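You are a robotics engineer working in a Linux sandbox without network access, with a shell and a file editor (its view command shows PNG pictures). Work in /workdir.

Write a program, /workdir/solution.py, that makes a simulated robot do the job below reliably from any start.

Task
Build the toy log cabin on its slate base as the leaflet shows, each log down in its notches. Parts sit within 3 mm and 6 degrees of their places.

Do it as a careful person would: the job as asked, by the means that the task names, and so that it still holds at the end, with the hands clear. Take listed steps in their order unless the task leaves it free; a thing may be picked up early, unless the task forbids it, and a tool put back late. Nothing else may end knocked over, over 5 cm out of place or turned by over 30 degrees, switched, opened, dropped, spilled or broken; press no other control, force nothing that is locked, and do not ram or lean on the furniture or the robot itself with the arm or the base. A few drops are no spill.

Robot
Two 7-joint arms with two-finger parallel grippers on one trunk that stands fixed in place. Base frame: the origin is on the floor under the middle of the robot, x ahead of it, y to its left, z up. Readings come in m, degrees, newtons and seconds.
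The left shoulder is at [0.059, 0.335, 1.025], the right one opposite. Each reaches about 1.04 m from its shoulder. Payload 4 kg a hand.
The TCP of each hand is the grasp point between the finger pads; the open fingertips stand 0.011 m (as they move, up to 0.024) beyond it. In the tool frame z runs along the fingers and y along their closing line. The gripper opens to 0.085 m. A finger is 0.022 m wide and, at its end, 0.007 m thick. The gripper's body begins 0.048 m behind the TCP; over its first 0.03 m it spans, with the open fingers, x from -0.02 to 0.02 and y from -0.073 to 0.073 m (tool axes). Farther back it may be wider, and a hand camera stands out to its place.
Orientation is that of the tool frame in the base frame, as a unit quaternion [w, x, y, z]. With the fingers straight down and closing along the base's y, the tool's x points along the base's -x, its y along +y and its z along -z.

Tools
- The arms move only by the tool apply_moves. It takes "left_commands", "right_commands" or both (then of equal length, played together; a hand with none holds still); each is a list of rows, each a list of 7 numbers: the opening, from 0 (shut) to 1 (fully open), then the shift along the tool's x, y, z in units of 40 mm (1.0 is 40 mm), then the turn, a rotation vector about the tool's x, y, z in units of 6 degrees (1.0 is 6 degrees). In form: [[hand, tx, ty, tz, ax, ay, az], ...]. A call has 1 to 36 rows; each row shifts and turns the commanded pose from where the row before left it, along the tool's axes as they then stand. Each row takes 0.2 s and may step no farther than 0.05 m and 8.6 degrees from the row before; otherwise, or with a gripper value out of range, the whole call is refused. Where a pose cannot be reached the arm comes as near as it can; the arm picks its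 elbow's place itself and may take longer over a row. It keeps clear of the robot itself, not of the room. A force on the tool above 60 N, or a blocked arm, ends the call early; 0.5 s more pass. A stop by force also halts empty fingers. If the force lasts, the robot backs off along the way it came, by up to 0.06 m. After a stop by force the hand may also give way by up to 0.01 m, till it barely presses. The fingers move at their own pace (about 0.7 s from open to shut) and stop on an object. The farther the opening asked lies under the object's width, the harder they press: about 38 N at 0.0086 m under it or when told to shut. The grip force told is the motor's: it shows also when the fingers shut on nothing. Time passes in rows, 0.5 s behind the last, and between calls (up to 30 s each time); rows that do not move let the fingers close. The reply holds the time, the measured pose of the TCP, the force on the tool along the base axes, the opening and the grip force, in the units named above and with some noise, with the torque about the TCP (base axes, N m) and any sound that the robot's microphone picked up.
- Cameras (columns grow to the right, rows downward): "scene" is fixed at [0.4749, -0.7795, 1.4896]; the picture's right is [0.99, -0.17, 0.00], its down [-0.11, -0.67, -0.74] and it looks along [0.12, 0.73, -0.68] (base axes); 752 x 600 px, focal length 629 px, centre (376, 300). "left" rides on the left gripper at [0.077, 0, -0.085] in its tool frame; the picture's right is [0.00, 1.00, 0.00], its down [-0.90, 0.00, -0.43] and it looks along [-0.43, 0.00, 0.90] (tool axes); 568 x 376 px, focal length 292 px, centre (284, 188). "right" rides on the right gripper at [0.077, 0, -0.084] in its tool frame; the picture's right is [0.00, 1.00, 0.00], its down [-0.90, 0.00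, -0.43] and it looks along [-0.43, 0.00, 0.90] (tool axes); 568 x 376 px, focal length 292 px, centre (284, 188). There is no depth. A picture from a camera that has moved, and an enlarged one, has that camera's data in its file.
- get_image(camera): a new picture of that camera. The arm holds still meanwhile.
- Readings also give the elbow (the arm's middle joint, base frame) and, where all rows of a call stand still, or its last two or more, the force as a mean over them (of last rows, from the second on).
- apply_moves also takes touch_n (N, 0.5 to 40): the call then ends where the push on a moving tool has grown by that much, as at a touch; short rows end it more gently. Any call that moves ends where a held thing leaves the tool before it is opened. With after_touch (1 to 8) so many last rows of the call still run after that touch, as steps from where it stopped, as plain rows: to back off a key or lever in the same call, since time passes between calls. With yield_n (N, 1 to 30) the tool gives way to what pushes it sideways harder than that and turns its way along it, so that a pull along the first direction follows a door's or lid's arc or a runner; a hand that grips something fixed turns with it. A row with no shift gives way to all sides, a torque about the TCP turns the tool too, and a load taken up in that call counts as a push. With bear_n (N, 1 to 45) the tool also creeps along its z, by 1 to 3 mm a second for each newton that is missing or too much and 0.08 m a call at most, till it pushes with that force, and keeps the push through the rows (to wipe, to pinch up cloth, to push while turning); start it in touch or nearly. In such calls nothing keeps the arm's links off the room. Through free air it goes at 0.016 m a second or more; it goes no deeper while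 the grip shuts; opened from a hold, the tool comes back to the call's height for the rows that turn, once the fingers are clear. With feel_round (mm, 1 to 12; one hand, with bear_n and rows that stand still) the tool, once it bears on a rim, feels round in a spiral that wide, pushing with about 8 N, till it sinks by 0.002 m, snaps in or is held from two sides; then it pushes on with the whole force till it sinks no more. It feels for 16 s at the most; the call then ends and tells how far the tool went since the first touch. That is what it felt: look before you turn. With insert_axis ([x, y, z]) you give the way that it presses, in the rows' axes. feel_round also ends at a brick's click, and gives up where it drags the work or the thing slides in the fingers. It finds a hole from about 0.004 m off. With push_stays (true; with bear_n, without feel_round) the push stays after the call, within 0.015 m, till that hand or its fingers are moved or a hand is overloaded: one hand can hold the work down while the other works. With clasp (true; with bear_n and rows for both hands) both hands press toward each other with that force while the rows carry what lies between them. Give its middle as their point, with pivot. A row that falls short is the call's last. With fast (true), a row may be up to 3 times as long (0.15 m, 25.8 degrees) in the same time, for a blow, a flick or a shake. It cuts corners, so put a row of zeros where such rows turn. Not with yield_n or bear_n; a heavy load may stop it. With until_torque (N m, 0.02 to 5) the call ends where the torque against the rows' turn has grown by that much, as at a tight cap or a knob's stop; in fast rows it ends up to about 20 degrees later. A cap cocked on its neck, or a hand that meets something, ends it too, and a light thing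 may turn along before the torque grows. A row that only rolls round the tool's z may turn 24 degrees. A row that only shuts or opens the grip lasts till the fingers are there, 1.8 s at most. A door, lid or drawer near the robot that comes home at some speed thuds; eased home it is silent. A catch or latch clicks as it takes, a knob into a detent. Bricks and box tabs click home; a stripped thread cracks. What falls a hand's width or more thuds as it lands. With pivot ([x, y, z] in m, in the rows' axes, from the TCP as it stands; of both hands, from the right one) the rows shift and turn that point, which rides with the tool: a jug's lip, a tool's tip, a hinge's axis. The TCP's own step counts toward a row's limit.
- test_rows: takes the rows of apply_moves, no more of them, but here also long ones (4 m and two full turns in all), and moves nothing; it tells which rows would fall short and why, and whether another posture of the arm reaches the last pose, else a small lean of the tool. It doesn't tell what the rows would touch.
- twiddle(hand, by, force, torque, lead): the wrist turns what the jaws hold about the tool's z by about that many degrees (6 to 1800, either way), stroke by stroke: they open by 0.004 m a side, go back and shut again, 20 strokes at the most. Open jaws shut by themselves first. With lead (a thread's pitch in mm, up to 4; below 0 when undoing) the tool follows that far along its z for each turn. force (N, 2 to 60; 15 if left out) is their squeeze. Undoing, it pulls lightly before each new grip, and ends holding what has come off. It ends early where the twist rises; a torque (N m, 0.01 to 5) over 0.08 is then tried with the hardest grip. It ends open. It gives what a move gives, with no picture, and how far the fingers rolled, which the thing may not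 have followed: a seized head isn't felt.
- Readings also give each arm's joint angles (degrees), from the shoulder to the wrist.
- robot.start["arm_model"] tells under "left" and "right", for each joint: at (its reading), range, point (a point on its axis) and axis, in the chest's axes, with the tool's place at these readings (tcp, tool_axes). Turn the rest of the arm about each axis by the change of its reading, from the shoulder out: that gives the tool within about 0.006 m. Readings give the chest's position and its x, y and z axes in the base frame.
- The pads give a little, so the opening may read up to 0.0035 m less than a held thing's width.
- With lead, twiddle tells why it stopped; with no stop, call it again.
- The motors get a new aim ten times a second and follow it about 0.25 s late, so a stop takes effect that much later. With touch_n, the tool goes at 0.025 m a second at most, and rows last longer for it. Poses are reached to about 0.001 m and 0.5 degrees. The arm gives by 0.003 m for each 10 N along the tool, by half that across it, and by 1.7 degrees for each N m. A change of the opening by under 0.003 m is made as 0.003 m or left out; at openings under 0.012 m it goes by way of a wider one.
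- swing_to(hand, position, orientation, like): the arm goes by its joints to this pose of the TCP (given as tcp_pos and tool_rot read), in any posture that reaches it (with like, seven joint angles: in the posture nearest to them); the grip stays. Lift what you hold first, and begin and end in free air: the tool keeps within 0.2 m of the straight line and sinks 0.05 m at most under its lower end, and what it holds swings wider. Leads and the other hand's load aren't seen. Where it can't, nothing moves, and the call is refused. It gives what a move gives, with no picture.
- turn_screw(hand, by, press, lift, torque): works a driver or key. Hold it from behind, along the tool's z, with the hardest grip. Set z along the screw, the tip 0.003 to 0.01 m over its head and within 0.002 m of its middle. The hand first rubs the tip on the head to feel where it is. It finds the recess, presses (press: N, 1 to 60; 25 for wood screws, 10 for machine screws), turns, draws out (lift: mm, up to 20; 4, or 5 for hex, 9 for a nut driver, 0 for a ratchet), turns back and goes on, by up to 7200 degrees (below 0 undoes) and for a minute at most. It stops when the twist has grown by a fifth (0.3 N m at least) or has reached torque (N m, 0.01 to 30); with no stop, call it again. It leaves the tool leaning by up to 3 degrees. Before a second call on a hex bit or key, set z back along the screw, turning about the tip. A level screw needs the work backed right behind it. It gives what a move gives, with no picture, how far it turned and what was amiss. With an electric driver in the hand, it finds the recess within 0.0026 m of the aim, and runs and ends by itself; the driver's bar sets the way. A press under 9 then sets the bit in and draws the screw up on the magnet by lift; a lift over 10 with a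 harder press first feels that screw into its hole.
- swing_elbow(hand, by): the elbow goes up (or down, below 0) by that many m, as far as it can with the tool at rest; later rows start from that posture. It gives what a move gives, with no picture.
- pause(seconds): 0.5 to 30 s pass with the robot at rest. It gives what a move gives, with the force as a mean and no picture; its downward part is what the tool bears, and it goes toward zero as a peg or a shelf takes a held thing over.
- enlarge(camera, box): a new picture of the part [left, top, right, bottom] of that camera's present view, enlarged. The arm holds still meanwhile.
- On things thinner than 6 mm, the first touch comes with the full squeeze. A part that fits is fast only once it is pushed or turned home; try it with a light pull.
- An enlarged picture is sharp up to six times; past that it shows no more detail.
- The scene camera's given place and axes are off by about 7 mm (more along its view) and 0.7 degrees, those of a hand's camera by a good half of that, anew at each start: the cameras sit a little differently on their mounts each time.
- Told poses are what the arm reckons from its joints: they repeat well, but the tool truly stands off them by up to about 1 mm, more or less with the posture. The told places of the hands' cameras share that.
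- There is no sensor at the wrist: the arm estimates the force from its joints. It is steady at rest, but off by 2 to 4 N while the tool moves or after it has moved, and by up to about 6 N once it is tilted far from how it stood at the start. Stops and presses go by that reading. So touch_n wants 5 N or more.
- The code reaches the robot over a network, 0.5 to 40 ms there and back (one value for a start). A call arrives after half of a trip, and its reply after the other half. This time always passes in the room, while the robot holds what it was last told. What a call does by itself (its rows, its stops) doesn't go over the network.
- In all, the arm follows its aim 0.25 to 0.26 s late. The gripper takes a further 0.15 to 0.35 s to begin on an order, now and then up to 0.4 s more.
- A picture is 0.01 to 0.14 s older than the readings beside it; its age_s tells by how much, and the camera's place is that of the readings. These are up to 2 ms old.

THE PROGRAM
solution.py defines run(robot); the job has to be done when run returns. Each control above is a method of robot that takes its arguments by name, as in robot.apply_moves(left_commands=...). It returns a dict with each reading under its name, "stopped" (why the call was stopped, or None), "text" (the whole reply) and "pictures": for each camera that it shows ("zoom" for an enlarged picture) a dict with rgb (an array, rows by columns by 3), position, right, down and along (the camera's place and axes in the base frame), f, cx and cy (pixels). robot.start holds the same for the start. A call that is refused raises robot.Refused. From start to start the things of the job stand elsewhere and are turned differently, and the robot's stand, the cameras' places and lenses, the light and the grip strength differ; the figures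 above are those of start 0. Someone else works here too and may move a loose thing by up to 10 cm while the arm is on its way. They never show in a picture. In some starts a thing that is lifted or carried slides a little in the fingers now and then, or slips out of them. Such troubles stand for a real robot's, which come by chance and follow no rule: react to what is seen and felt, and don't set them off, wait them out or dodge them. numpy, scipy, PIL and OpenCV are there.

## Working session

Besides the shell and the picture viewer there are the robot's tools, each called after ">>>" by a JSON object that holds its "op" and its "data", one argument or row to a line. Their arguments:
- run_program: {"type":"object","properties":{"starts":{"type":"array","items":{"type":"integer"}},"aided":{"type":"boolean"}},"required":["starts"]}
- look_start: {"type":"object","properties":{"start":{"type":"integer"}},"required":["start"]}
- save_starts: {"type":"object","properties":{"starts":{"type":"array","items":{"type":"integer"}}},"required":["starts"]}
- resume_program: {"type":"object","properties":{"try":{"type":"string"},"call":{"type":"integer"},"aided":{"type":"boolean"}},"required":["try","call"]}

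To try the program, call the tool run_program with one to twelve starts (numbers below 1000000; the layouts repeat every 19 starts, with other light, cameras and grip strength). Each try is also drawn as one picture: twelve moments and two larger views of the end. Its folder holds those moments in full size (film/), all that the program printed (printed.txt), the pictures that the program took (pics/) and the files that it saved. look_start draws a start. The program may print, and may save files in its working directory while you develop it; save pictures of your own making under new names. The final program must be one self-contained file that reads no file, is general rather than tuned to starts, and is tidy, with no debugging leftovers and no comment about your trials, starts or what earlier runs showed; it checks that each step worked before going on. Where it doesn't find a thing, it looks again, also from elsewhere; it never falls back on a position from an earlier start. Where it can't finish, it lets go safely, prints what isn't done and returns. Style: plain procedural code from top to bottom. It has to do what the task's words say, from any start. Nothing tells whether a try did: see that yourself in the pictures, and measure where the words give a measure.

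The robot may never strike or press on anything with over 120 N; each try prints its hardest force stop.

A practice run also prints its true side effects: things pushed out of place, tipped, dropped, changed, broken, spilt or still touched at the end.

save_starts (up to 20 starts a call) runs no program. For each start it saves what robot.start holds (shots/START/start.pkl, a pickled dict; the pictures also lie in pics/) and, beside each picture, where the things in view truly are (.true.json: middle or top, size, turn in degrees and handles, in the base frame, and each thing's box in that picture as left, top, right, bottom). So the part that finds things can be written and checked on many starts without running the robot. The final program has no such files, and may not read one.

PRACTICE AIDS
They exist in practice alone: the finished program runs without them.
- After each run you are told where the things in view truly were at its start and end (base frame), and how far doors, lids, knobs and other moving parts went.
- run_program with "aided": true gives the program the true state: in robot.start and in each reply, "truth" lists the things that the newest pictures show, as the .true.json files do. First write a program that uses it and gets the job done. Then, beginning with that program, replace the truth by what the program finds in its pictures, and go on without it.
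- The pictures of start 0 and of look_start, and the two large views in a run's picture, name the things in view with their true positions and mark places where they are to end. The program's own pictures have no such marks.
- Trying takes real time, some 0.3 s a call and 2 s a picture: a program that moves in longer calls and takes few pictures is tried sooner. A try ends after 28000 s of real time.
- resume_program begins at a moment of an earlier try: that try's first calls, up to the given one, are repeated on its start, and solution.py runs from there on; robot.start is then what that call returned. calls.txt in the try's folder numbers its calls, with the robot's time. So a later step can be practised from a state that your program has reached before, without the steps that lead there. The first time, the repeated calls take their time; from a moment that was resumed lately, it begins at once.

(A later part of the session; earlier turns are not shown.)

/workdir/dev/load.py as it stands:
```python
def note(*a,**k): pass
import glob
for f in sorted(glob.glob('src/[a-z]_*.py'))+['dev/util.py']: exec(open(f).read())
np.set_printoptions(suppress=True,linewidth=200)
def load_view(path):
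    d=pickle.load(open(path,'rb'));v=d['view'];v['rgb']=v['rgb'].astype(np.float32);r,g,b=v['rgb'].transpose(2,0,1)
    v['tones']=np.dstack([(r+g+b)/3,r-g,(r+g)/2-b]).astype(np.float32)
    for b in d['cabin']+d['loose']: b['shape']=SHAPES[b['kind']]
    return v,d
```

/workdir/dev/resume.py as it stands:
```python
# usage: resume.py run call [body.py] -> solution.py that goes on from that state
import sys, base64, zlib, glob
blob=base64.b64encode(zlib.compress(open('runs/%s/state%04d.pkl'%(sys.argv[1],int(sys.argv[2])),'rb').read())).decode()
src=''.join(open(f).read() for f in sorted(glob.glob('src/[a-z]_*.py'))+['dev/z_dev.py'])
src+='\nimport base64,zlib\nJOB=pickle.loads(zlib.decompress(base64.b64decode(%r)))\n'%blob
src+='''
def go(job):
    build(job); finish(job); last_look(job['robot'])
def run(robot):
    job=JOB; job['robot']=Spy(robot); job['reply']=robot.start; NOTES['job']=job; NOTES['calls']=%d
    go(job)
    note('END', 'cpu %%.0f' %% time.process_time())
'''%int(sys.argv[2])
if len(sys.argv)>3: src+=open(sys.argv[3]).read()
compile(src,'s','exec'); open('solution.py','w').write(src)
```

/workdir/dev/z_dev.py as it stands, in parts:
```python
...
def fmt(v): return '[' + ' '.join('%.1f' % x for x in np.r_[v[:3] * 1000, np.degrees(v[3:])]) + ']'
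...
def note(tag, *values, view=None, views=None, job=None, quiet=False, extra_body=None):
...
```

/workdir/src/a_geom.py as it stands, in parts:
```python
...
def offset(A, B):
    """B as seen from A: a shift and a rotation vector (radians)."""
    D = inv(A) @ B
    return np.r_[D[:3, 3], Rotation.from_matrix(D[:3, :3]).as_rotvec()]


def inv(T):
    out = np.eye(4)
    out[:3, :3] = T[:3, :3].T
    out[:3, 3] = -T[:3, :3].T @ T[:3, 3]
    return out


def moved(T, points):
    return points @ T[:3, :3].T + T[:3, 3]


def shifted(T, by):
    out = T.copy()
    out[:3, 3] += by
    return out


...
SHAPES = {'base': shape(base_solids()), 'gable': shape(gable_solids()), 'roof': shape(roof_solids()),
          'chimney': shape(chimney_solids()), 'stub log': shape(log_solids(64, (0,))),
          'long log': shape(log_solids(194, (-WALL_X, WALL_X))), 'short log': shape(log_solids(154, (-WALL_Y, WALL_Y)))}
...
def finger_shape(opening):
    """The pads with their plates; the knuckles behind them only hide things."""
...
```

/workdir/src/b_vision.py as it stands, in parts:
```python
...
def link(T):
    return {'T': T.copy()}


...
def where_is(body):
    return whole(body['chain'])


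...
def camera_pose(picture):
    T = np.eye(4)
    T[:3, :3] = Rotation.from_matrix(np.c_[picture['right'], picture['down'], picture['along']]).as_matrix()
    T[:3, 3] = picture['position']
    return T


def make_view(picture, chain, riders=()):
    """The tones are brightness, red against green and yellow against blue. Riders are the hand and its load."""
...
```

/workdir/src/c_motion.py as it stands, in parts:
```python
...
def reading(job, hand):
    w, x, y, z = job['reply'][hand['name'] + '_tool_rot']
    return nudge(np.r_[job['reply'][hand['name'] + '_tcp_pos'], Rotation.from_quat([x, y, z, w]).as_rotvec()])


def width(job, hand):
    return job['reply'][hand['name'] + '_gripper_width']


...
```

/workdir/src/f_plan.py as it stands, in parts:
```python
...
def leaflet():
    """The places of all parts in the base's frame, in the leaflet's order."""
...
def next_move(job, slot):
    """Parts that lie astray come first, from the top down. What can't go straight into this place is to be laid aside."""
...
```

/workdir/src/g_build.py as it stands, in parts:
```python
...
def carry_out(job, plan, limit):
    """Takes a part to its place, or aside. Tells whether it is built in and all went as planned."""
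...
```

```bash
cd /workdir && cat > dev/t24.py <<'P'
# t24 run first last : estimates (base frame X,Y mm) of upper parts per saved view, with truth
exec(open('dev/load.py').read())
run=sys.argv[1]; notes=open('runs/%s/notes.txt'%run).read().split('\n')
slots=leaflet()
for n in range(int(sys.argv[2]),int(sys.argv[3])+1):
    d=pickle.load(open('runs/%s/v%03d.pkl'%(run,n),'rb'))
    tag=[l.split()[1] for l in notes if l.endswith('#%d'%n)][0]
    base=where_is(d['cabin'][0]); sl=[t for t in d['truth'] if t['name']=='slate base']
    if sl: base=shifted(base,sl[0]['centre']-moved(base,np.array([0.015,0,-0.002])))
    out=[]
    for p in d['cabin'][int(sys.argv[4]):]:
        if p['kind']=='chimney': continue
        e=(p['chain'][1]['T']-p['place'])[:3,3]*1e3
        pts=SHAPES[p['kind']]['points']; mid=moved(base@p['place'],(pts.min(0)+pts.max(0))/2)
        c=[t for t in d['truth'] if t['name'].startswith(p['kind']) and np.linalg.norm(t['centre']-mid)<0.012]
        tr=(np.array(c[0]['centre'])-mid)@base[:3,:3]*1e3 if c else np.full(3,np.nan)
        out.append('%s %4.1f,%4.1f (%2.0f,%2.0f)'%(p['kind'][:2],e[0],e[1],tr[0],tr[1]))
    print('%3d %-7s'%(n,tag),' | '.join(out))
P
python3 dev/t24.py 016_start10 69 75 11; python3 dev/t24.py 016_start5 69 74 11;  python3 dev/t24.py 016_start1 59 75 11
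```

```text
 69 confirm lo -1.1, 1.6 (-0, 1) | lo -0.2, 0.8 (-1, 1) | ga -1.6, 0.9 (-1, 1) | ga -1.1, 1.3 (-1, 1)
 70 pre     lo -1.1, 1.6 (-0, 1) | lo -0.2, 0.8 (-1, 1) | ga -1.6, 0.9 (-1, 1) | ga -1.1, 1.3 (-1, 1)
 71 load    lo -0.9, 1.6 (-0, 1) | lo -0.2, 0.8 (-1, 1) | ga -1.2, 0.6 (-1, 1) | ga -1.5, 1.0 (-1, 1)
 72 load    lo -0.9, 1.6 (-0, 1) | lo -0.2, 0.8 (-1, 1) | ga -1.2, 0.6 (-1, 1) | ga -1.5, 1.0 (-1, 1)
 73 seated  lo -0.9, 1.6 (-1, 2) | lo -0.2, 0.8 (-0, 2) | ga -1.2, 1.9 (-1, 3) | ga -1.4, 2.6 (-1, 3) | ro -0.3, 2.0 (nan,nan)
 74 confirm lo -0.9, 1.6 (-1, 2) | lo -0.2, 1.5 (-0, 2) | ga -1.2, 1.6 (-1, 2) | ga -1.3, 2.4 (-1, 3) | ro -0.9, 2.3 (nan,nan)
 75 AMISS   lo -0.9, 2.0 (-1, 2) | lo -1.0, 1.7 (-0, 1) | ga -1.3, 2.1 (-1, 2) | ga -1.5, 3.0 (-1, 3)
 69 pre     lo -0.7,-0.7 ( 0,-1) | lo -0.5,-0.5 (-0,-1) | ga  0.4,-0.7 ( 1,-0) | ga  0.4,-0.8 ( 0,-1)
 70 load    lo -0.1,-0.2 ( 0,-1) | lo -0.5,-0.5 (-0,-1) | ga  0.7,-0.5 ( 1,-0) | ga  0.1,-0.7 ( 0,-1)
 71 load    lo -0.1,-0.2 ( 0,-1) | lo -0.5,-0.5 (-0,-1) | ga  0.7,-0.5 ( 1,-0) | ga  0.1,-0.7 ( 0,-1)
 72 seated  lo -0.1,-0.2 ( 0,-1) | lo -0.5,-0.5 (-0,-1) | ga  0.4, 0.3 ( 1, 2) | ga -0.0,-1.9 ( 0,-2) | ro -0.5,-1.3 (nan,nan)
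 73 confirm lo -0.2,-0.3 ( 0,-1) | lo -0.5,-0.8 (-0,-1) | ga -0.1, 0.8 ( 1, 2) | ga -0.5,-1.6 ( 0,-1) | ro  3.4,-0.2 (nan,nan)
 74 AMISS   lo -0.4, 0.3 ( 0,-1) | lo -0.5,-0.2 (-0,-1) | ga  0.1, 0.9 ( 1, 2) | ga -0.6,-1.4 ( 0,-1)
 59 seated  lo  0.2, 0.3 ( 1, 0) | lo  0.5,-0.2 ( 1, 0) | ga  0.8, 1.1 ( 1, 1) | ga  0.6, 1.2 ( 0, 2)
 60 confirm lo  0.2, 0.1 ( 1, 0) | lo  0.3, 0.1 ( 1, 0) | ga  0.8, 1.0 ( 1, 1) | ga  0.8, 1.1 ( 0, 2)
 61 pre     lo  0.2, 0.1 ( 1, 0) | lo  0.3, 0.1 ( 1, 0) | ga  0.8, 1.0 ( 1, 1) | ga  0.8, 1.1 ( 0, 2)
 62 load    lo  0.4,-0.2 ( 1, 0) | lo  0.3, 0.1 ( 1, 0) | ga  1.1, 0.8 ( 1, 1) | ga  0.4, 1.0 ( 0, 2)
 63 load    lo  0.4,-0.2 ( 1, 0) | lo  0.3, 0.1 ( 1, 0) | ga  1.1, 0.8 ( 1, 1) | ga  0.4, 1.0 ( 0, 2)
 64 seated  lo  0.4,-0.2 ( 1, 1) | lo  0.3, 0.1 ( 0, 1) | ga  1.2, 1.5 ( 1, 3) | ga  0.3, 1.7 ( 0, 3) | ro  1.4, 1.6 (nan,nan)
 65 confirm lo  0.4,-0.2 ( 1, 1) | lo  0.3, 0.5 ( 0, 1) | ga  0.8, 1.9 ( 1, 3) | ga -0.1, 2.0 ( 0, 3) | ro  0.3, 2.4 (nan,nan)
 66 pre     lo -0.1, 0.7 ( 1, 1) | lo  0.2, 0.3 ( 0, 1) | ga  0.3, 2.2 ( 1, 3) | ga  0.3, 2.1 ( 0, 3)
 67 load    lo  0.5,-0.1 ( 1, 1) | lo  0.2, 0.3 ( 0, 1) | ga  1.0, 1.9 ( 1, 3) | ga  0.2, 1.9 ( 0, 3)
 68 load    lo  0.5,-0.1 ( 1, 1) | lo  0.2, 0.3 ( 0, 1) | ga  1.0, 1.9 ( 1, 3) | ga  0.2, 1.9 ( 0, 3)
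 69 seated  lo  0.5,-0.1 ( 1, 2) | lo  0.2, 1.7 ( 0, 2) | ga  1.1, 2.0 ( 1, 3) | ga  0.2, 2.3 ( 1, 4) | ro  0.9, 1.6 (nan,nan)
 70 confirm lo  0.5,-0.1 ( 1, 2) | lo  0.2, 1.3 ( 0, 2) | ga  1.2, 1.8 ( 1, 3) | ga  0.4, 2.0 ( 1, 3) | ro  0.6, 2.4 (nan,nan)
 71 pre     lo  0.4, 1.8 ( 1, 2) | lo  0.5, 1.3 ( 0, 2) | ga  0.5, 2.4 ( 1, 3) | ga  0.8, 2.5 ( 1, 3)
 72 load    lo  0.1, 1.5 ( 1, 2) | lo  0.5, 1.3 ( 0, 2) | ga  0.9, 2.0 ( 1, 3) | ga  0.7, 2.5 ( 1, 3)
 73 load    lo  0.1, 1.5 ( 1, 2) | lo  0.5, 1.5 ( 0, 2) | ga  0.9, 2.0 ( 1, 3) | ga  0.7, 2.5 ( 1, 3)
 74 seated  lo  0.1, 1.5 ( 1, 2) | lo  0.5, 2.1 ( 0, 2) | ga  1.3, 2.4 ( 2, 3) | ga  1.0, 2.7 ( 2, 4) | ro  1.0, 2.0 (nan,nan)
 75 confirm lo  0.1, 1.5 ( 1, 2) | lo  0.5, 1.4 ( 0, 2) | ga  1.4, 1.5 ( 2, 3) | ga  1.3, 1.9 ( 1, 3) | ro  0.7, 2.0 (nan,nan)
```

```bash
cd /workdir && cat > dev/t25.py <<'P'
import sys,re,numpy as np
np.set_printoptions(suppress=True,linewidth=200,precision=1)
def vec(l,k=0): return np.array([float(x) for x in re.findall(r'\[(.*?)\]',l)[k].replace(',',' ').split()])
rows=[]
for run in sys.argv[1:]:
    cur=None
    for l in open('runs/%s/notes.txt'%run):
        w=l.split()
        if len(w)<2: continue
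        if w[1]=='stopped' and 'limit' in l: break
        if w[1]=='held': cur={'held':vec(l),'c':[],'t':w[0]}
        if cur and w[1]=='seated': cur['seated']=vec(l)
        if cur and w[1]=='centre': cur['c'].append(vec(l))
        if cur and w[1]=='seat':
            cur['seat']=vec(l); cur['name']=re.search(r'seat (.*?) \[',l).group(1); cur['run']=run; rows.append(cur); cur=None
for kind in ('long','short','stub','gable','chimney','roof'):
    R=[r for r in rows if kind in r['name']]
    if not R: continue
    e=np.array([np.hypot(*r['seated'][:2]) for r in R]); n=np.array([len(r['c']) for r in R]); f=np.array([r['seat'][:2] for r in R])
    d=np.array([r['seat'][:2]-r['c'][-1][:2] for r in R if r['c']])
    hs=np.array([r['seated'][:3]-r['held'][:3] for r in R])
    print(kind,len(R),'seated rms %.2f'%np.sqrt((e**2).mean()),'skipped>0.8:',((e>0.8)&(n==0)).sum(),'steps',np.bincount(n),'final rms',np.sqrt((f**2).mean(0)).round(2),'max %.1f'%np.hypot(*f.T).max(),'final-centre rms',np.sqrt((d**2).mean(0)).round(2) if len(d) else '','seated-held',np.sqrt((hs**2).mean(0)).round(2))
if '-v' in ' '.join(sys.argv): pass
import os
if os.environ.get('V'):
    for r in rows:
        if np.hypot(*r['seat'][:2])>float(os.environ['V']): print(r['run'][4:],r['t'],r['name'],'seated',r['seated'][:3],'centre',*[c for c in r['c']],'final',r['seat'][:3])
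P
V=1.45 python3 dev/t25.py 016_start{1,2,5,7,8,10,11,12,13,14,15,16} | grep -v 'back roof' | cut -c1-190
```

```text
long 49 seated rms 1.33 skipped>0.8: 18 steps [26 17  3  1  2] final rms [0.8 0.7] max 1.8 final-centre rms [0.7 0.6] seated-held [0.7 0.6 0.4]
short 50 seated rms 1.44 skipped>0.8: 23 steps [25 13  5  1  3  3] final rms [0.8 0.9] max 2.1 final-centre rms [0.8 0.8] seated-held [0.7 0.7 0.3]
stub 52 seated rms 1.19 skipped>0.8: 23 steps [32  7  6  2  2  3] final rms [0.7 0.8] max 2.1 final-centre rms [0.8 0.9] seated-held [0.7 0.7 0.6]
gable 30 seated rms 1.76 skipped>0.8: 9 steps [10 14  2  0  1  3] final rms [0.9 0.8] max 2.1 final-centre rms [0.7 0.7] seated-held [0.7 0.7 0.5]
chimney 12 seated rms 1.30 skipped>0.8: 1 steps [1 1 3 4 2 1] final rms [0.7 0.4] max 1.1 final-centre rms [0.6 0.5] seated-held [1.  1.5 0.4]
roof 28 seated rms 2.05 skipped>0.8: 3 steps [ 5 14  5  4] final rms [1.5 0.9] max 3.4 final-centre rms [1.5 1. ] seated-held [0.9 0.7 0.7]
start2 173 lower left short log seated [ 1.1 -1.1  0.1] centre final [-1.2  1.1  0.2]
start2 202 lower right short log seated [-1.2  1.2  0.3] centre final [-1.1  1.   0.2]
start2 252 upper left stub log seated [ 1.5  2.1 -0.1] centre [-0.7  0.  -0.1] [ 0.9 -0.1 -0.1] [ 0.8 -0.1 -0.1] [-0.7 -0.1  0.1] [-0.7 -0.1  0.1] final [-1.2 -1.7  0.1]
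start2 334 upper left stub log seated [1.6 1.3 0.1] centre final [-1.4 -1.1  0.2]
start2 422 upper right stub log seated [ 1.8  1.5 -0. ] centre [0.4 0.  0.6] final [-0.8 -1.5  0.2]
start2 482 upper right short log seated [ 1.7 -1.5  0.4] centre [-0.4 -0.3  0.7] final [-1.5  0.3  0.1]
start2 566 left gable seated [ 1.8 -1.8 -0.2] centre [-0.3  0.4  0.1] final [-1.2  1.  -0.2]
start2 598 right gable seated [ 0.1 -1.9  0.1] centre [-0.3 -0.   0.1] final [-1.5  1.2 -0. ]
start2 680 right gable seated [-1.6  0.9 -0.1] centre final [-1.8  1.  -0. ]
start2 762 right gable seated [-1.5  1.3 -0.1] centre final [-1.6  1.3 -0. ]
start5 230 upper back long log seated [0.9 1.1 0.5] centre [ 0.  -0.6  0.9] [0.6 0.5 0.8] [-0.7  0.1  0.8] [ 0.3 -0.3  0.7] final [-0.6 -1.5  0.3]
start5 312 upper left short log seated [-1.3  0.1 -0. ] centre [-0.3 -0.   0.2] final [-1.9 -0.9  0. ]
start5 392 upper left short log seated [-1.7 -1.   0. ] centre final [-1.7 -0.7  0.1]
start8 193 lower right short log seated [0.5 1.3 0.3] centre final [-0.8 -1.3  0.2]
start8 527 front roof seated [-1.3 -0.8  1.1] centre [ 0.6 -0.2  0.8] final [1.3 1.1 0.7]
start10 347 upper right stub log seated [ 0.6 -1.3  0. ] centre final [-0.8  1.8  0.1]
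start10 428 upper right stub log seated [ 0.8 -1.3  0.1] centre final [-0.8  1.7  0.2]
start10 685 right gable seated [ 3.1  0.8 -0.2] centre [-0.1 -0.7  0.3] [-0.1  0.9  0.2] [-0.2  0.8  0.2] [-0.3 -0.8  0.3] [0.6 0.2 0. ] final [ 1.5  1.  -0. ]
start12 249 upper left stub log seated [-0.2 -1.6 -0.2] centre final [0.4 1.8 0. ]
start12 417 upper right short log seated [-1.5 -0.4  0.2] centre final [1.5 0.2 0. ]
start13 390 upper left short log seated [-0.6  1.  -0. ] centre [0.5 0.5 0.1] [-0.6 -0.9  0.1] [0.5 0.4 0.1] [-0.5  0.1  0.2] final [-1.5  0.7 -0. ]
start13 569 top front long log seated [ 0.9 -0.9  0. ] centre [0.4 0.6 0.2] [-0.5 -0.4  0.4] final [-1.5  0.1 -0.1]
start15 180 lower left short log seated [0.3 1.  0.1] centre [-0.2 -0.1 -0. ] final [-0.7  1.3  0. ]
start15 456 top back long log seated [-1.7  0.3  0.1] centre final [-1.8  0.3  0.1]
start15 536 top back long log seated [-1.4  0.8  0.1] centre final [-1.4  0.8  0.1]
start15 565 top front long log seated [ 1.4 -0.7 -0. ] centre [-0.4 -0.2  0.1] final [-1.4  1.1  0. ]
start16 244 upper left stub log seated [ 1.2  1.2 -0.2] centre final [-1.  -1.2  0.2]
```

```bash
cd /workdir && grep -h STATE runs/016_start2/notes.txt | head -8; cat > dev/x_told.py <<'P'
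def take_view(job, hand):
    before = reading(job, hand)
    r = job['robot'].get_image(camera=hand['name']); picture = r['pictures'][hand['name']]
    tool = link(camera_pose(picture) @ inv(hand['told']))
    same = reading({'reply': r}, hand) if hand['name'] + '_tcp_pos' in r else before
    note('TOLD', 'prev-reading', fmt(offset(before, tool['T'])), 'same-reply', fmt(offset(same, tool['T'])), 'aim', fmt(offset(before, hand['aim'])), hand['name'] + '_tcp_pos' in r, picture.get('age_s'))
    riders = [{'shape': finger_shape(width(job, hand)), 'chain': [tool]}]
    if hand['load']:
        riders.append({'shape': hand['load']['shape'], 'chain': [tool, hand['grip']]})
    return dict(make_view(picture, [tool, hand['mount']], riders), told=tool['T'].copy())
def go(job):
    for slot in [s for s in job['slots'] if not s['part']][:3]:
        plan = next_move(job, slot); note('PLAN', slot['name'], plan['hand']['name'], job=job)
        carry_out(job, plan, 9)
P
python3 dev/resume.py 016_start2 $(grep -h STATE runs/016_start2/notes.txt | sed -n 3p | awk '{print $NF}') dev/x_told.py
```

```text
  65 ~STATE lower back long log call 27
 103 ~STATE lower left stub log call 45
 125 ~STATE lower right stub log call 59
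 150 ~STATE lower left short log call 74
 178 ~STATE lower right short log call 89
 207 ~STATE upper back long log call 105
 234 ~STATE upper left stub log call 120
 311 ~STATE upper left stub log call 165
```

```bash
cd /workdir && ls && wc -l src/*.py dev/z_dev.py && cat dev/x_told.py && cat build.sh
```

```text
build.sh
dev
pics
runs
shots
solution.py
src
src_v14
start0
  209 src/a_geom.py
  208 src/b_vision.py
  177 src/c_motion.py
  203 src/d_find.py
  243 src/e_survey.py
  153 src/f_plan.py
  286 src/g_build.py
   66 dev/z_dev.py
 1545 total
def take_view(job, hand):
    before = reading(job, hand)
    r = job['robot'].get_image(camera=hand['name']); picture = r['pictures'][hand['name']]
    tool = link(camera_pose(picture) @ inv(hand['told']))
    same = reading({'reply': r}, hand) if hand['name'] + '_tcp_pos' in r else before
    note('TOLD', 'prev-reading', fmt(offset(before, tool['T'])), 'same-reply', fmt(offset(same, tool['T'])), 'aim', fmt(offset(before, hand['aim'])), hand['name'] + '_tcp_pos' in r, picture.get('age_s'))
    riders = [{'shape': finger_shape(width(job, hand)), 'chain': [tool]}]
    if hand['load']:
        riders.append({'shape': hand['load']['shape'], 'chain': [tool, hand['grip']]})
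    return dict(make_view(picture, [tool, hand['mount']], riders), told=tool['T'].copy())
def go(job):
    for slot in [s for s in job['slots'] if not s['part']][:3]:
        plan = next_move(job, slot); note('PLAN', slot['name'], plan['hand']['name'], job=job)
        carry_out(job, plan, 9)
#!/bin/bash
cd /workdir
if [ "$1" = final ]; then
  cat src/[a-z]_*.py | grep -v -E '^\s*note\(|# note$' > solution.py
else
  cat src/[a-z]_*.py dev/z_dev.py > solution.py
fi
python3 -c "compile(open('solution.py').read(),'solution.py','exec')" && wc -l solution.py
```

>>> {"op": "resume_program", "data": {
  "try": "016_start2",
  "call": 59,
  "aided": true
}}

```text
start 2: the program ran to its end; ended at 206 s after 46 calls; force stops 0; side effects: none; picture: runs/017_start2/film.png
truly, at the start (base frame, m): slate base middle [0.709, 0.046, 0.754], turned -96.0 degrees; long log middle [0.812, 0.434, 0.752], turned 0.0 degrees; stub log middle [0.539, 0.178, 0.752], turned -83.0 degrees; stub log middle [0.533, 0.081, 0.752], turned -94.0 degrees; short log middle [0.557, 0.318, 0.752], turned -88.0 degrees; short log middle [0.61, 0.308, 0.752], turned -93.0 degrees; long log middle [0.79, 0.353, 0.752], turned 12.0 degrees; stub log middle [0.552, -0.001, 0.752], turned -81.0 degrees; stub log middle [0.545, -0.093, 0.752], turned -82.0 degrees; short log middle [0.529, -0.254, 0.752], turned -86.0 degrees; short log middle [0.614, -0.253, 0.752], turned -96.0 degrees; long log middle [0.756, 0.276, 0.752], turned 4.0 degrees; long log middle [0.759, 0.22, 0.752], turned -1.0 degrees; gable middle [0.791, -0.13, 0.768], turned -6.0 degrees; gable middle [0.769, -0.227, 0.768], turned 3.0 degrees; chimney middle [0.564, -0.446, 0.811], turned 9.0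 degrees
truly, at the end (base frame, m): slate base middle [0.709, 0.046, 0.754], turned -96.0 degrees; long log middle [0.812, 0.434, 0.752], turned 0.0 degrees; stub log middle [0.673, 0.131, 0.768], turned -96.0 degrees; stub log middle [0.533, 0.081, 0.752], turned -94.0 degrees; short log middle [0.557, 0.318, 0.752], turned -88.0 degrees; short log middle [0.717, 0.127, 0.78], turned -6.0 degrees; long log middle [0.79, 0.353, 0.752], turned 12.0 degrees; stub log middle [0.552, -0.001, 0.752], turned -81.0 degrees; stub log middle [0.659, 0.002, 0.768], turned -96.0 degrees; short log middle [0.529, -0.254, 0.752], turned -86.0 degrees; short log middle [0.703, -0.003, 0.78], turned 174.0 degrees; long log middle [0.756, 0.276, 0.752], turned 4.0 degrees; long log middle [0.755, 0.057, 0.768], turned -96.0 degrees; gable middle [0.791, -0.13, 0.768], turned -6.0 degrees; chimney middle [0.564, -0.446, 0.811], turned 9.0 degrees; roof panel middle [0.698, -0.389, 0.748], turned -86.0 degrees
```

```bash
cd /workdir && grep -E 'TOLD|CENTRE|SEAT' runs/017_start2/notes.txt | cut -c1-230 | head -40; ./build.sh
```

```text
 133 TOLD prev-reading [-1.0 -0.9 -0.1 0.1 -0.0 0.0] same-reply [-1.0 -0.9 -0.1 0.1 -0.0 0.0] aim [0.4 0.0 -0.1 0.2 0.0 -0.1] False 0.051 
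 141 TOLD prev-reading [-0.9 -0.9 -0.1 0.0 -0.1 0.0] same-reply [-0.9 -0.9 -0.1 0.0 -0.1 0.0] aim [0.2 0.1 0.4 0.1 0.1 0.1] False 0.027 
 145 TOLD prev-reading [-0.9 -1.2 -0.3 0.1 -0.1 0.0] same-reply [-0.9 -1.2 -0.3 0.1 -0.1 0.0] aim [-0.0 -0.2 -0.2 0.1 -0.3 -0.1] False 0.03 
 150 TOLD prev-reading [-1.0 -0.8 -0.1 0.1 -0.1 -0.1] same-reply [-1.0 -0.8 -0.1 0.1 -0.1 -0.1] aim [-0.1 0.4 0.2 -0.1 0.1 -0.2] False 0.024 
 161 TOLD prev-reading [-1.0 -0.3 -0.7 0.1 -0.1 -0.1] same-reply [-1.0 -0.3 -0.7 0.1 -0.1 -0.1] aim [0.1 -0.0 -0.3 0.1 -0.1 0.1] False 0.047 
 171 TOLD prev-reading [-1.3 -0.9 -0.1 0.2 -0.1 0.1] same-reply [-1.3 -0.9 -0.1 0.2 -0.1 0.1] aim [0.1 0.2 -0.3 0.0 -0.1 -0.1] False 0.035 
 175 TOLD prev-reading [-1.2 -0.9 -0.5 0.1 -0.1 -0.1] same-reply [-1.2 -0.9 -0.5 0.1 -0.1 -0.1] aim [-0.1 -0.1 -0.2 -0.3 0.0 -0.1] False 0.046 
 179 TOLD prev-reading [-1.3 -0.8 -0.3 0.1 -0.1 -0.1] same-reply [-1.3 -0.8 -0.3 0.1 -0.1 -0.1] aim [-0.0 -0.1 -0.0 -0.3 0.0 -0.1] False 0.034 
 189 TOLD prev-reading [-0.1 -1.1 0.1 0.1 0.1 -0.0] same-reply [-0.1 -1.1 0.1 0.1 0.1 -0.0] aim [-0.1 -0.0 -0.1 0.1 0.0 -0.0] False 0.033 
 198 TOLD prev-reading [-1.2 -1.0 -0.4 0.1 -0.2 0.1] same-reply [-1.2 -1.0 -0.4 0.1 -0.2 0.1] aim [0.3 0.1 -0.3 0.3 -0.2 0.2] False 0.046 
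 202 TOLD prev-reading [-1.1 -1.0 -0.1 0.1 0.0 -0.0] same-reply [-1.1 -1.0 -0.1 0.1 0.0 -0.0] aim [0.0 0.1 -0.3 0.4 0.0 -0.1] False 0.053 
 206 TOLD prev-reading [-0.8 -0.9 -0.1 0.0 -0.0 -0.0] same-reply [-0.8 -0.9 -0.1 0.0 -0.0 -0.0] aim [0.4 -0.1 0.4 0.3 0.0 -0.1] False 0.025 
1545 solution.py
```

```bash
cd /workdir && cat src/a_geom.py src/b_vision.py
```

```text
"""Builds the toy log cabin on its slate base, course by course as the leaflet shows.

Parts are found by colour and then measured by fitting their solid models to the edges in the hand
cameras' pictures. Every part is measured again in the hand just above its place, set down by touch and
checked by eye. Lengths are in metres and angles in degrees unless a name says otherwise.
"""
import functools
import itertools

import cv2
import numpy as np
from scipy.ndimage import gaussian_filter
from scipy.spatial import ConvexHull
from scipy.spatial.transform import Rotation

MM = 0.001


# ---------------------------------------------------------------- poses

def pose(x=0.0, y=0.0, z=0.0, yaw=0.0, pitch=0.0, roll=0.0):
    T = np.eye(4)
    T[:3, :3] = Rotation.from_euler('ZYX', [yaw, pitch, roll], degrees=True).as_matrix()
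    T[:3, 3] = x, y, z
    return T


def nudge(step):
    """The pose for a shift and a rotation vector (radians)."""
    T = np.eye(4)
    T[:3, :3] = Rotation.from_rotvec(step[3:]).as_matrix()
    T[:3, 3] = step[:3]
    return T


def offset(A, B):
    """B as seen from A: a shift and a rotation vector (radians)."""
    D = inv(A) @ B
    return np.r_[D[:3, 3], Rotation.from_matrix(D[:3, :3]).as_rotvec()]


def inv(T):
    out = np.eye(4)
    out[:3, :3] = T[:3, :3].T
    out[:3, 3] = -T[:3, :3].T @ T[:3, 3]
    return out


def moved(T, points):
    return points @ T[:3, :3].T + T[:3, 3]


def shifted(T, by):
    out = T.copy()
    out[:3, 3] += by
    return out


def heading(T):
    return np.degrees(np.arctan2(T[1, 0], T[0, 0]))


def close(A, B, distance, angle):
    change = offset(A, B)
    return np.linalg.norm(change[:3]) < distance and np.degrees(np.linalg.norm(change[3:])) < angle


def spread(x, y, z, about_x, about_y, about_z):
    """How far a pose may be off, from millimetres and degrees."""
    return np.r_[np.array([x, y, z]) * MM, np.radians([about_x, about_y, about_z])]


# ---------------------------------------------------------------- solid models (given in millimetres)

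def solid(points, paint):
    points = np.array(points, float) * MM
    planes = []
    for plane in ConvexHull(points).equations:
        if not any(plane[:3] @ other[:3] > 1 - 1e-8 for other in planes):
            planes.append(plane)
    return {'points': points, 'planes': np.array(planes), 'paint': paint}


def block(xs, ys, zs, paint):
    return solid(list(itertools.product(xs, ys, zs)), paint)


def shape(solids, spacing=3.5 * MM):
    """A thing made of convex solids, with points along its edges."""
    rows = []
    for piece in solids:
        points, planes = piece['points'], piece['planes']
        on = np.abs(points @ planes[:, :3].T + planes[:, 3]) < 1e-7
        for i, j in itertools.combinations(range(len(planes)), 2):
            ends = points[on[:, i] & on[:, j]]
            if len(ends) < 2 or piece['paint'] == 'blind':
                continue
            a = ends[np.argmax(np.linalg.norm(ends - ends[0], axis=1))]
            b = ends[np.argmax(np.linalg.norm(ends - a, axis=1))]
            length = np.linalg.norm(b - a)
            count = max(1, int(length / spacing))
            for t in (np.arange(count) + 0.5) / count:
                rows.append(np.r_[a + t * (b - a), (b - a) / length, planes[i, :3], planes[j, :3]])
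    return {'solids': solids, 'edges': np.array(rows).reshape(-1, 12),
            'points': np.vstack([piece['points'] for piece in solids])}


def distances(points, solids):
    """How far each point lies outside these solids; below zero inside."""
    return np.min([(points @ piece['planes'][:, :3].T + piece['planes'][:, 3]).max(1) for piece in solids], axis=0)


LOG_RADIUS, LOG_HEIGHT, NOTCH = 13.6, 24.0, 28.0
WALL_X, WALL_Y = 65.0, 45.0
SLATE, RIDGE, SLOPE = 16.0, 57.0, 28.0


def log_solids(length, notches, x=0.0, across=False, lowest=-LOG_HEIGHT / 2):
    def section(top):
        limit = np.arcsin(top / LOG_RADIUS)
        angles = np.linspace(-limit, limit, 8 if top > LOG_HEIGHT / 3 else 4)
        return [(side * LOG_RADIUS * np.cos(a), max(lowest, LOG_RADIUS * np.sin(a))) for a in angles for side in (-1, 1)]

    cuts = [-length / 2] + [n + side * NOTCH / 2 for n in notches for side in (-1, 1)] + [length / 2]
    solids = []
    for k in range(len(cuts) - 1):
        outline = section(LOG_HEIGHT / 4 if k % 2 else LOG_HEIGHT / 2)
        solids.append(solid([(x + w, c, z) if across else (c, w, z) for c in cuts[k:k + 2] for w, z in outline], 'log'))
    return solids


def base_solids():
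    """The origin is on top of the slate under the cabin's middle; x points to the chimney, y to the back."""
    solids = [block((-114.5, 144.5), (-94.5, 94.5), (-SLATE, 0), 'slate'), block((126, 131), (-26, 26), (0, 7), 'stone')]
    for side in (-1, 1):
        solids.append(block((80, 131), (side * 26, side * 31), (0, 7), 'stone'))
        solids += log_solids(154, (-WALL_Y, WALL_Y), side * WALL_X, True, 0.0)
    return solids


def gable_solids():
    def plank(outline):
        return solid([(x, y, z) for x, z in outline for y in (-13.2, 13.2)], 'gable')

    c, s = np.cos(np.radians(SLOPE)), np.sin(np.radians(SLOPE))
    solids = [plank([(0, RIDGE)] + list(itertools.product((-77, 77), (6, RIDGE - 77 * s / c)))),
              plank(itertools.product((-31, 31), (0, 6))), block((-8, 8), (-13.4, 13.4), (20, 38), 'black')]
    for side in (-1, 1):
        solids.append(plank(itertools.product((side * 59, side * 77), (0, 6))))
        solids.append(plank([(side * (a * c + h * s), RIDGE - a * s + h * c) for a in (80, 87.5) for h in (0, 6)]))
    return solids


def roof_solids():
    ribs = [block((-33.4, 33.4), (y - 6, y + 6), (4, 15.5), 'roof') for y in (-70, 0, 70)]
    return [block((-39.5, 39.5), (-88, 88), (0, 4), 'roof')] + ribs


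def chimney_solids():
    return [block((-22.3, 22.3), (-25, 25), (0, 50), 'stone'), block((-3.2, 22.3), (-15, 15), (50, 142), 'stone'),
            block((2, 17), (-9, 9), (142, 142.2), 'black')]


SHAPES = {'base': shape(base_solids()), 'gable': shape(gable_solids()), 'roof': shape(roof_solids()),
          'chimney': shape(chimney_solids()), 'stub log': shape(log_solids(64, (0,))),
          'long log': shape(log_solids(194, (-WALL_X, WALL_X))), 'short log': shape(log_solids(154, (-WALL_Y, WALL_Y)))}


def likenesses(kind):
    """The turns that leave a part looking the same."""
    yaws, rolls = (0,) if kind == 'chimney' else (0, 180), (0, 180) if 'log' in kind else (0,)
    return [pose(yaw=yaw, roll=roll) for yaw in yaws for roll in rolls]


FULL_OPENING = 0.085


def fingertip(opening):
    """How far the fingertips stand beyond the TCP: they swing forward as they close."""
    return np.sqrt(0.057 ** 2 - (opening / 2 - 0.0057) ** 2) - 0.0327


def finger_shape(opening):
    """The pads with their plates; the knuckles behind them only hide things."""
    tip, half = fingertip(opening) / MM, opening / 2 / MM
    outline = [(side * x, tip + z) for side in (-1, 1) for x, z in ((10.9, -37.3), (10.9, -4), (9.7, -1.2), (6.9, 0))]
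    solids = []
    for side in (-1, 1):
        for depths, paint in (((0.15, 1.65), 'pad'), ((1.65, 6.9), 'plate')):
            solids.append(solid([(x, side * (half + y), z) for x, z in outline for y in depths], paint))
        solids.append(block((-6, 6), (side * (half + 7), side * (half + 13)), (tip - 40, tip - 11), 'blind'))
        knuckle = ((half + 1, tip - 39), (half + 32, tip - 42), (5, -75), (50, -85))
        solids.append(solid([(x, side * y, z) for x in (-19, 19) for y, z in knuckle], 'blind'))
    return shape(solids, 2 * MM)


@functools.cache
def hand_points(opening):
    """Points all over the fingers, the gripper's body, its camera and the wrist, in the tool's frame."""
    tip, half = fingertip(opening) / MM, opening / 2 / MM
    boxes = [((-22, 22), (-48, 48), (-95, -70)), ((-42, 42), (-42, 42), (-250, -90)), ((62, 98), (-15, 15), (-114, -76)),
             ((40, 85), (-45, 45), (-190, -125)), ((-60, -38), (-14, 14), (-135, -86))]
    boxes += [((-20, 20), (side * half, side * (half + 31)), (-75, tip - 40)) for side in (-1, 1)]
    fingers = finger_shape(opening)
    points = [fingers['points'], fingers['edges'][::2, :3]]
    for box in boxes:
        grid = np.stack(np.meshgrid(*[np.linspace(a, b, int(abs(b - a) / 16) + 2) for a, b in box]), -1).reshape(-1, 3)
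        points.append(grid[((grid == grid.min(0)) | (grid == grid.max(0))).any(1)] * MM)
    return np.vstack(points)


# ---------------------------------------------------------------- fitting models to pictures
#
# A link is one adjustable pose. A body is a shape at the end of a chain of links, and a view is a picture
# taken from the end of such a chain.

def link(T):
    return {'T': T.copy()}


def whole(chain):
    T = np.eye(4)
    for part in chain:
        T = T @ part['T']
    return T


def make_body(kind, T):
    return {'kind': kind, 'shape': SHAPES[kind], 'chain': [link(T)]}


def where_is(body):
    return whole(body['chain'])


def without(bodies, body):
    return [other for other in bodies if other is not body]


def gap(points, bodies, enough=0.03):
    """The least distance from these points to the bodies, up to a limit."""
    least = enough
    for body in bodies:
        local, corners = moved(inv(where_is(body)), points), body['shape']['points']
        near = local[((local > corners.min(0) - least) & (local < corners.max(0) + least)).all(1)]
        if len(near):
            least = min(least, distances(near, body['shape']['solids']).min())
        if least <= 0:
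            break
    return least


def camera_pose(picture):
    T = np.eye(4)
    T[:3, :3] = Rotation.from_matrix(np.c_[picture['right'], picture['down'], picture['along']]).as_matrix()
    T[:3, 3] = picture['position']
    return T


def make_view(picture, chain, riders=()):
    """The tones are brightness, red against green and yellow against blue. Riders are the hand and its load."""
    rgb = cv2.GaussianBlur(np.asarray(picture['rgb'], np.float32), (0, 0), 0.6)
    r, g, b = rgb.transpose(2, 0, 1)
    return {'rgb': rgb, 'tones': np.dstack([(r + g + b) / 3, r - g, (r + g) / 2 - b]).astype(np.float32), 'chain': chain,
            'f': picture['f'], 'centre': np.array([picture['cx'], picture['cy']]) - 0.5,
            'size': np.array(rgb.shape[1::-1]), 'riders': list(riders)}


def pixels(view, seen):
    return view['centre'] + view['f'] * seen[..., :2] / np.maximum(seen[..., 2:], 1e-3)


def tones_at(view, where):
    flat = where.reshape(-1, 2).astype(np.float32)
    grid = np.resize(flat, (-(-len(flat) // 1024) * 1024, 2)).reshape(-1, 1024, 2)
    values = cv2.remap(view['tones'], grid, None, cv2.INTER_LINEAR, borderMode=cv2.BORDER_REPLICATE)
    return values.reshape(-1, 3)[:len(flat)].reshape(*where.shape[:-1], 3)


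def cast(view, bodies, where):
    """What the models put at these pixels: depth, surface normal, paint and the body's number."""
    rays = np.c_[(where - view['centre']) / view['f'], np.ones(len(where))]
    depth, normal = np.full(len(rays), 9.0), np.zeros((len(rays), 3))
    paint, owner = np.full(len(rays), 'table', 'U6'), np.full(len(rays), -1)
    to_camera = inv(whole(view['chain']))
    for number, body in enumerate(bodies):
        T = to_camera @ whole(body['chain'])
        eye = inv(T)[:3, 3]
        for piece in body['shape']['solids']:
            corners = pixels(view, moved(T, piece['points']))
            near = np.flatnonzero(((where >= corners.min(0)) & (where <= corners.max(0))).all(1))
            if not len(near):
                continue
            normals = piece['planes'][:, :3] @ T[:3, :3].T
            rate = rays[near] @ normals.T
            reach = -(piece['planes'][:, :3] @ eye + piece['planes'][:, 3]) / np.where(np.abs(rate) < 1e-12, 1e-12, rate)
            enters = np.where(rate < 0, reach, -9.0)
            first = enters.max(1)
            hit = (first <= np.where(rate < 0, 9.0, reach).min(1)) & (first > 0) & (first < depth[near])
            near = near[hit]
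            depth[near], normal[near] = first[hit], normals[enters[hit].argmax(1)]
            paint[near], owner[near] = piece['paint'], number
    return depth, normal, paint, owner


def outline(view, bodies, wanted):
    """The points on the wanted bodies' edges that should show as edges in this view."""
    bodies = bodies + view['riders']
    to_camera = inv(whole(view['chain']))
    rows = [np.zeros((0, 10))]
    for number, body in enumerate(bodies):
        if not any(body is other for other in wanted):
            continue
        T, edges = to_camera @ whole(body['chain']), body['shape']['edges']
        seen = moved(T, edges[:, :3])
        faces = [(edges[:, k:k + 3] @ T[:3, :3].T * seen).sum(1) < 0 for k in (6, 9)]
        sharp = (edges[:, 6:9] * edges[:, 9:12]).sum(1) < 0.75
        at = pixels(view, seen)
        keep = ((faces[0] != faces[1]) | (faces[0] & sharp)) & (seen[:, 2] > 0.03)
        keep &= ((at > 3) & (at < view['size'] - 4)).all(1)
        along = pixels(view, seen + 1e-4 * edges[:, 3:6] @ T[:3, :3].T) - at
        length = np.linalg.norm(along, axis=1)
        keep &= length > 0.25e-4 * view['f'] / np.maximum(seen[:, 2], 1e-3)
        across = np.c_[-along[:, 1], along[:, 0]] / np.maximum(length, 1e-9)[:, None]
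        rows.append(np.c_[np.full(len(at), number), edges[:, :3], at, across, seen[:, 2], np.zeros(len(at))][keep])
    rows = np.vstack(rows)
    at, across = rows[:, 4:6], rows[:, 6:8]
    hits = cast(view, bodies, np.vstack([at, at + 1.3 * across, at - 1.3 * across, at + 4 * across, at - 4 * across]))
    depth, normal, paint, _ = [part.reshape(5, len(at), *part.shape[1:]) for part in hits]
    rows[:, 9] = paint[1] != paint[2]
    differs = (paint[1] != paint[2]) | ((normal[1] * normal[2]).sum(1) < 0.75) | (np.abs(depth[1] - depth[2]) > 5 * MM)
    hidden = (depth[0] < rows[:, 8] - 0.4 * MM) | ((paint == 'blind') & (depth < rows[:, 8])).any(0)
    rows = rows[differs & ~hidden]
    return {'view': view, 'bodies': bodies, 'owner': rows[:, 0].astype(int), 'local': rows[:, 1:4], 'at': rows[:, 4:6],
            'across': rows[:, 6:8], 'coloured': rows[:, 9] > 0}


def scan(marks, reach):
    """Adds how strong an edge the picture has across each mark, every half pixel, and the strongest peaks."""
    steps = np.arange(-reach - 1, reach + 1.01, 0.5)
    across = marks['across'][:, None, None]
    along = across[..., ::-1] * [1, -1]
    where = marks['at'][:, None, None] + steps[None, :, None, None] * across + np.arange(-2, 3)[None, None, :, None] * along
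    tones = tones_at(marks['view'], where).mean(2) if len(where) else np.zeros((0, len(steps), 3))
    weights = np.where(marks['coloured'][:, None, None], [0.7, 2.0, 1.4], [1.0, 1.0, 0.7])
    strength = np.linalg.norm((tones[:, 2:] - tones[:, :-2]) * weights, axis=2)
    left, middle, right = strength[:, :-2], strength[:, 1:-1], strength[:, 2:]
    contrast = middle / (tones[:, 2:-2, 0] + 15)
    peaks = np.where((middle > left) & (middle >= right), contrast, 0.0)
    place = steps[2:-2] + 0.25 * np.clip((right - left) / np.maximum(2 * middle - left - right, 1e-9), -1, 1)
    best = np.argsort(-peaks, axis=1)[:, :5]
    marks.update(steps=steps[2:-2], strength=clearness(contrast), peak_at=np.take_along_axis(place, best, 1),
                 peak=clearness(np.take_along_axis(peaks, best, 1)))
    return marks


def clearness(strength):
    return strength ** 2 / (strength ** 2 + 0.09 ** 2)


def slopes(marks, links):
    """Where the marks now lie along their scan lines, and how that changes with each link."""
    view = marks['view']
    camera = whole(view['chain'])
    world = np.zeros((len(marks['at']), 3))
    numbers = np.unique(marks['owner'])
    for number in numbers:
        mine = marks['owner'] == number
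        world[mine] = moved(whole(marks['bodies'][number]['chain']), marks['local'][mine])
    seen = moved(inv(camera), world)
    now = ((pixels(view, seen) - marks['at']) * marks['across']).sum(1)
    pull = np.c_[marks['across'], -(marks['across'] * seen[:, :2]).sum(1) / seen[:, 2]] * (view['f'] / seen[:, 2:])
    pull = pull @ camera[:3, :3].T
    J = np.zeros((len(world), 6 * len(links)))
    chains = [(view['chain'], np.ones(len(world), bool), -1)]
    chains += [(marks['bodies'][number]['chain'], marks['owner'] == number, 1) for number in numbers]
    for chain, mine, sign in chains:
        for depth, part in enumerate(chain):
            for k in [k for k, other in enumerate(links) if other is part]:
                T = whole(chain[:depth + 1])
                J[mine, 6 * k:6 * k + 3] += sign * pull[mine] @ T[:3, :3]
                J[mine, 6 * k + 3:6 * k + 6] += sign * np.cross(world[mine] - T[:3, 3], pull[mine]) @ T[:3, :3]
    return now, J


def fit(views, bodies, wanted, free, reaches=(6, 3)):
    """Adjusts the free links, given as (link, expected pose, spread), till the models' edges meet the pictures'.

    Returns the spread that is left for each link."""
    links = [item[0] for item in free]
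    stiffness = 1 / np.maximum(np.concatenate([item[2] for item in free]), 1e-7) ** 2
    H = np.diag(stiffness)
    for reach in reaches:
        scans = [scan(outline(view, bodies, wanted), reach) for view in views]
        for width in np.geomspace(reach / 2, 0.7, 6):
            H = np.diag(stiffness)
            g = -stiffness * np.concatenate([offset(expected, part['T']) for part, expected, _ in free])
            for marks in scans:
                now, J = slopes(marks, links)
                miss = marks['peak_at'] - now[:, None]
                share = marks['peak'] ** 2 * np.exp(-0.5 * (miss / width) ** 2)
                share /= share.sum(1, keepdims=True) + 0.15
                H += (J.T * share.sum(1)) @ J / 1.5 ** 2
                g += J.T @ (share * miss).sum(1) / 1.5 ** 2
            step = np.linalg.solve(H, g)
            for k, part in enumerate(links):
                part['T'] = part['T'] @ nudge(step[6 * k:6 * k + 6])
    return np.sqrt(np.diag(np.linalg.inv(H))).reshape(-1, 6)


def support(views, bodies, *wanted):
    """The share of the wanted bodies' edges that the pictures confirm, and the number of points looked at."""
    found = []
    for view in views:
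        marks = scan(outline(view, bodies, wanted), 3)
        found.extend((marks['peak'] * (np.abs(marks['peak_at']) < 1.2)).max(1, initial=0) > 0.3)
    return (float(np.mean(found)) if found else 0.0), len(found)
```

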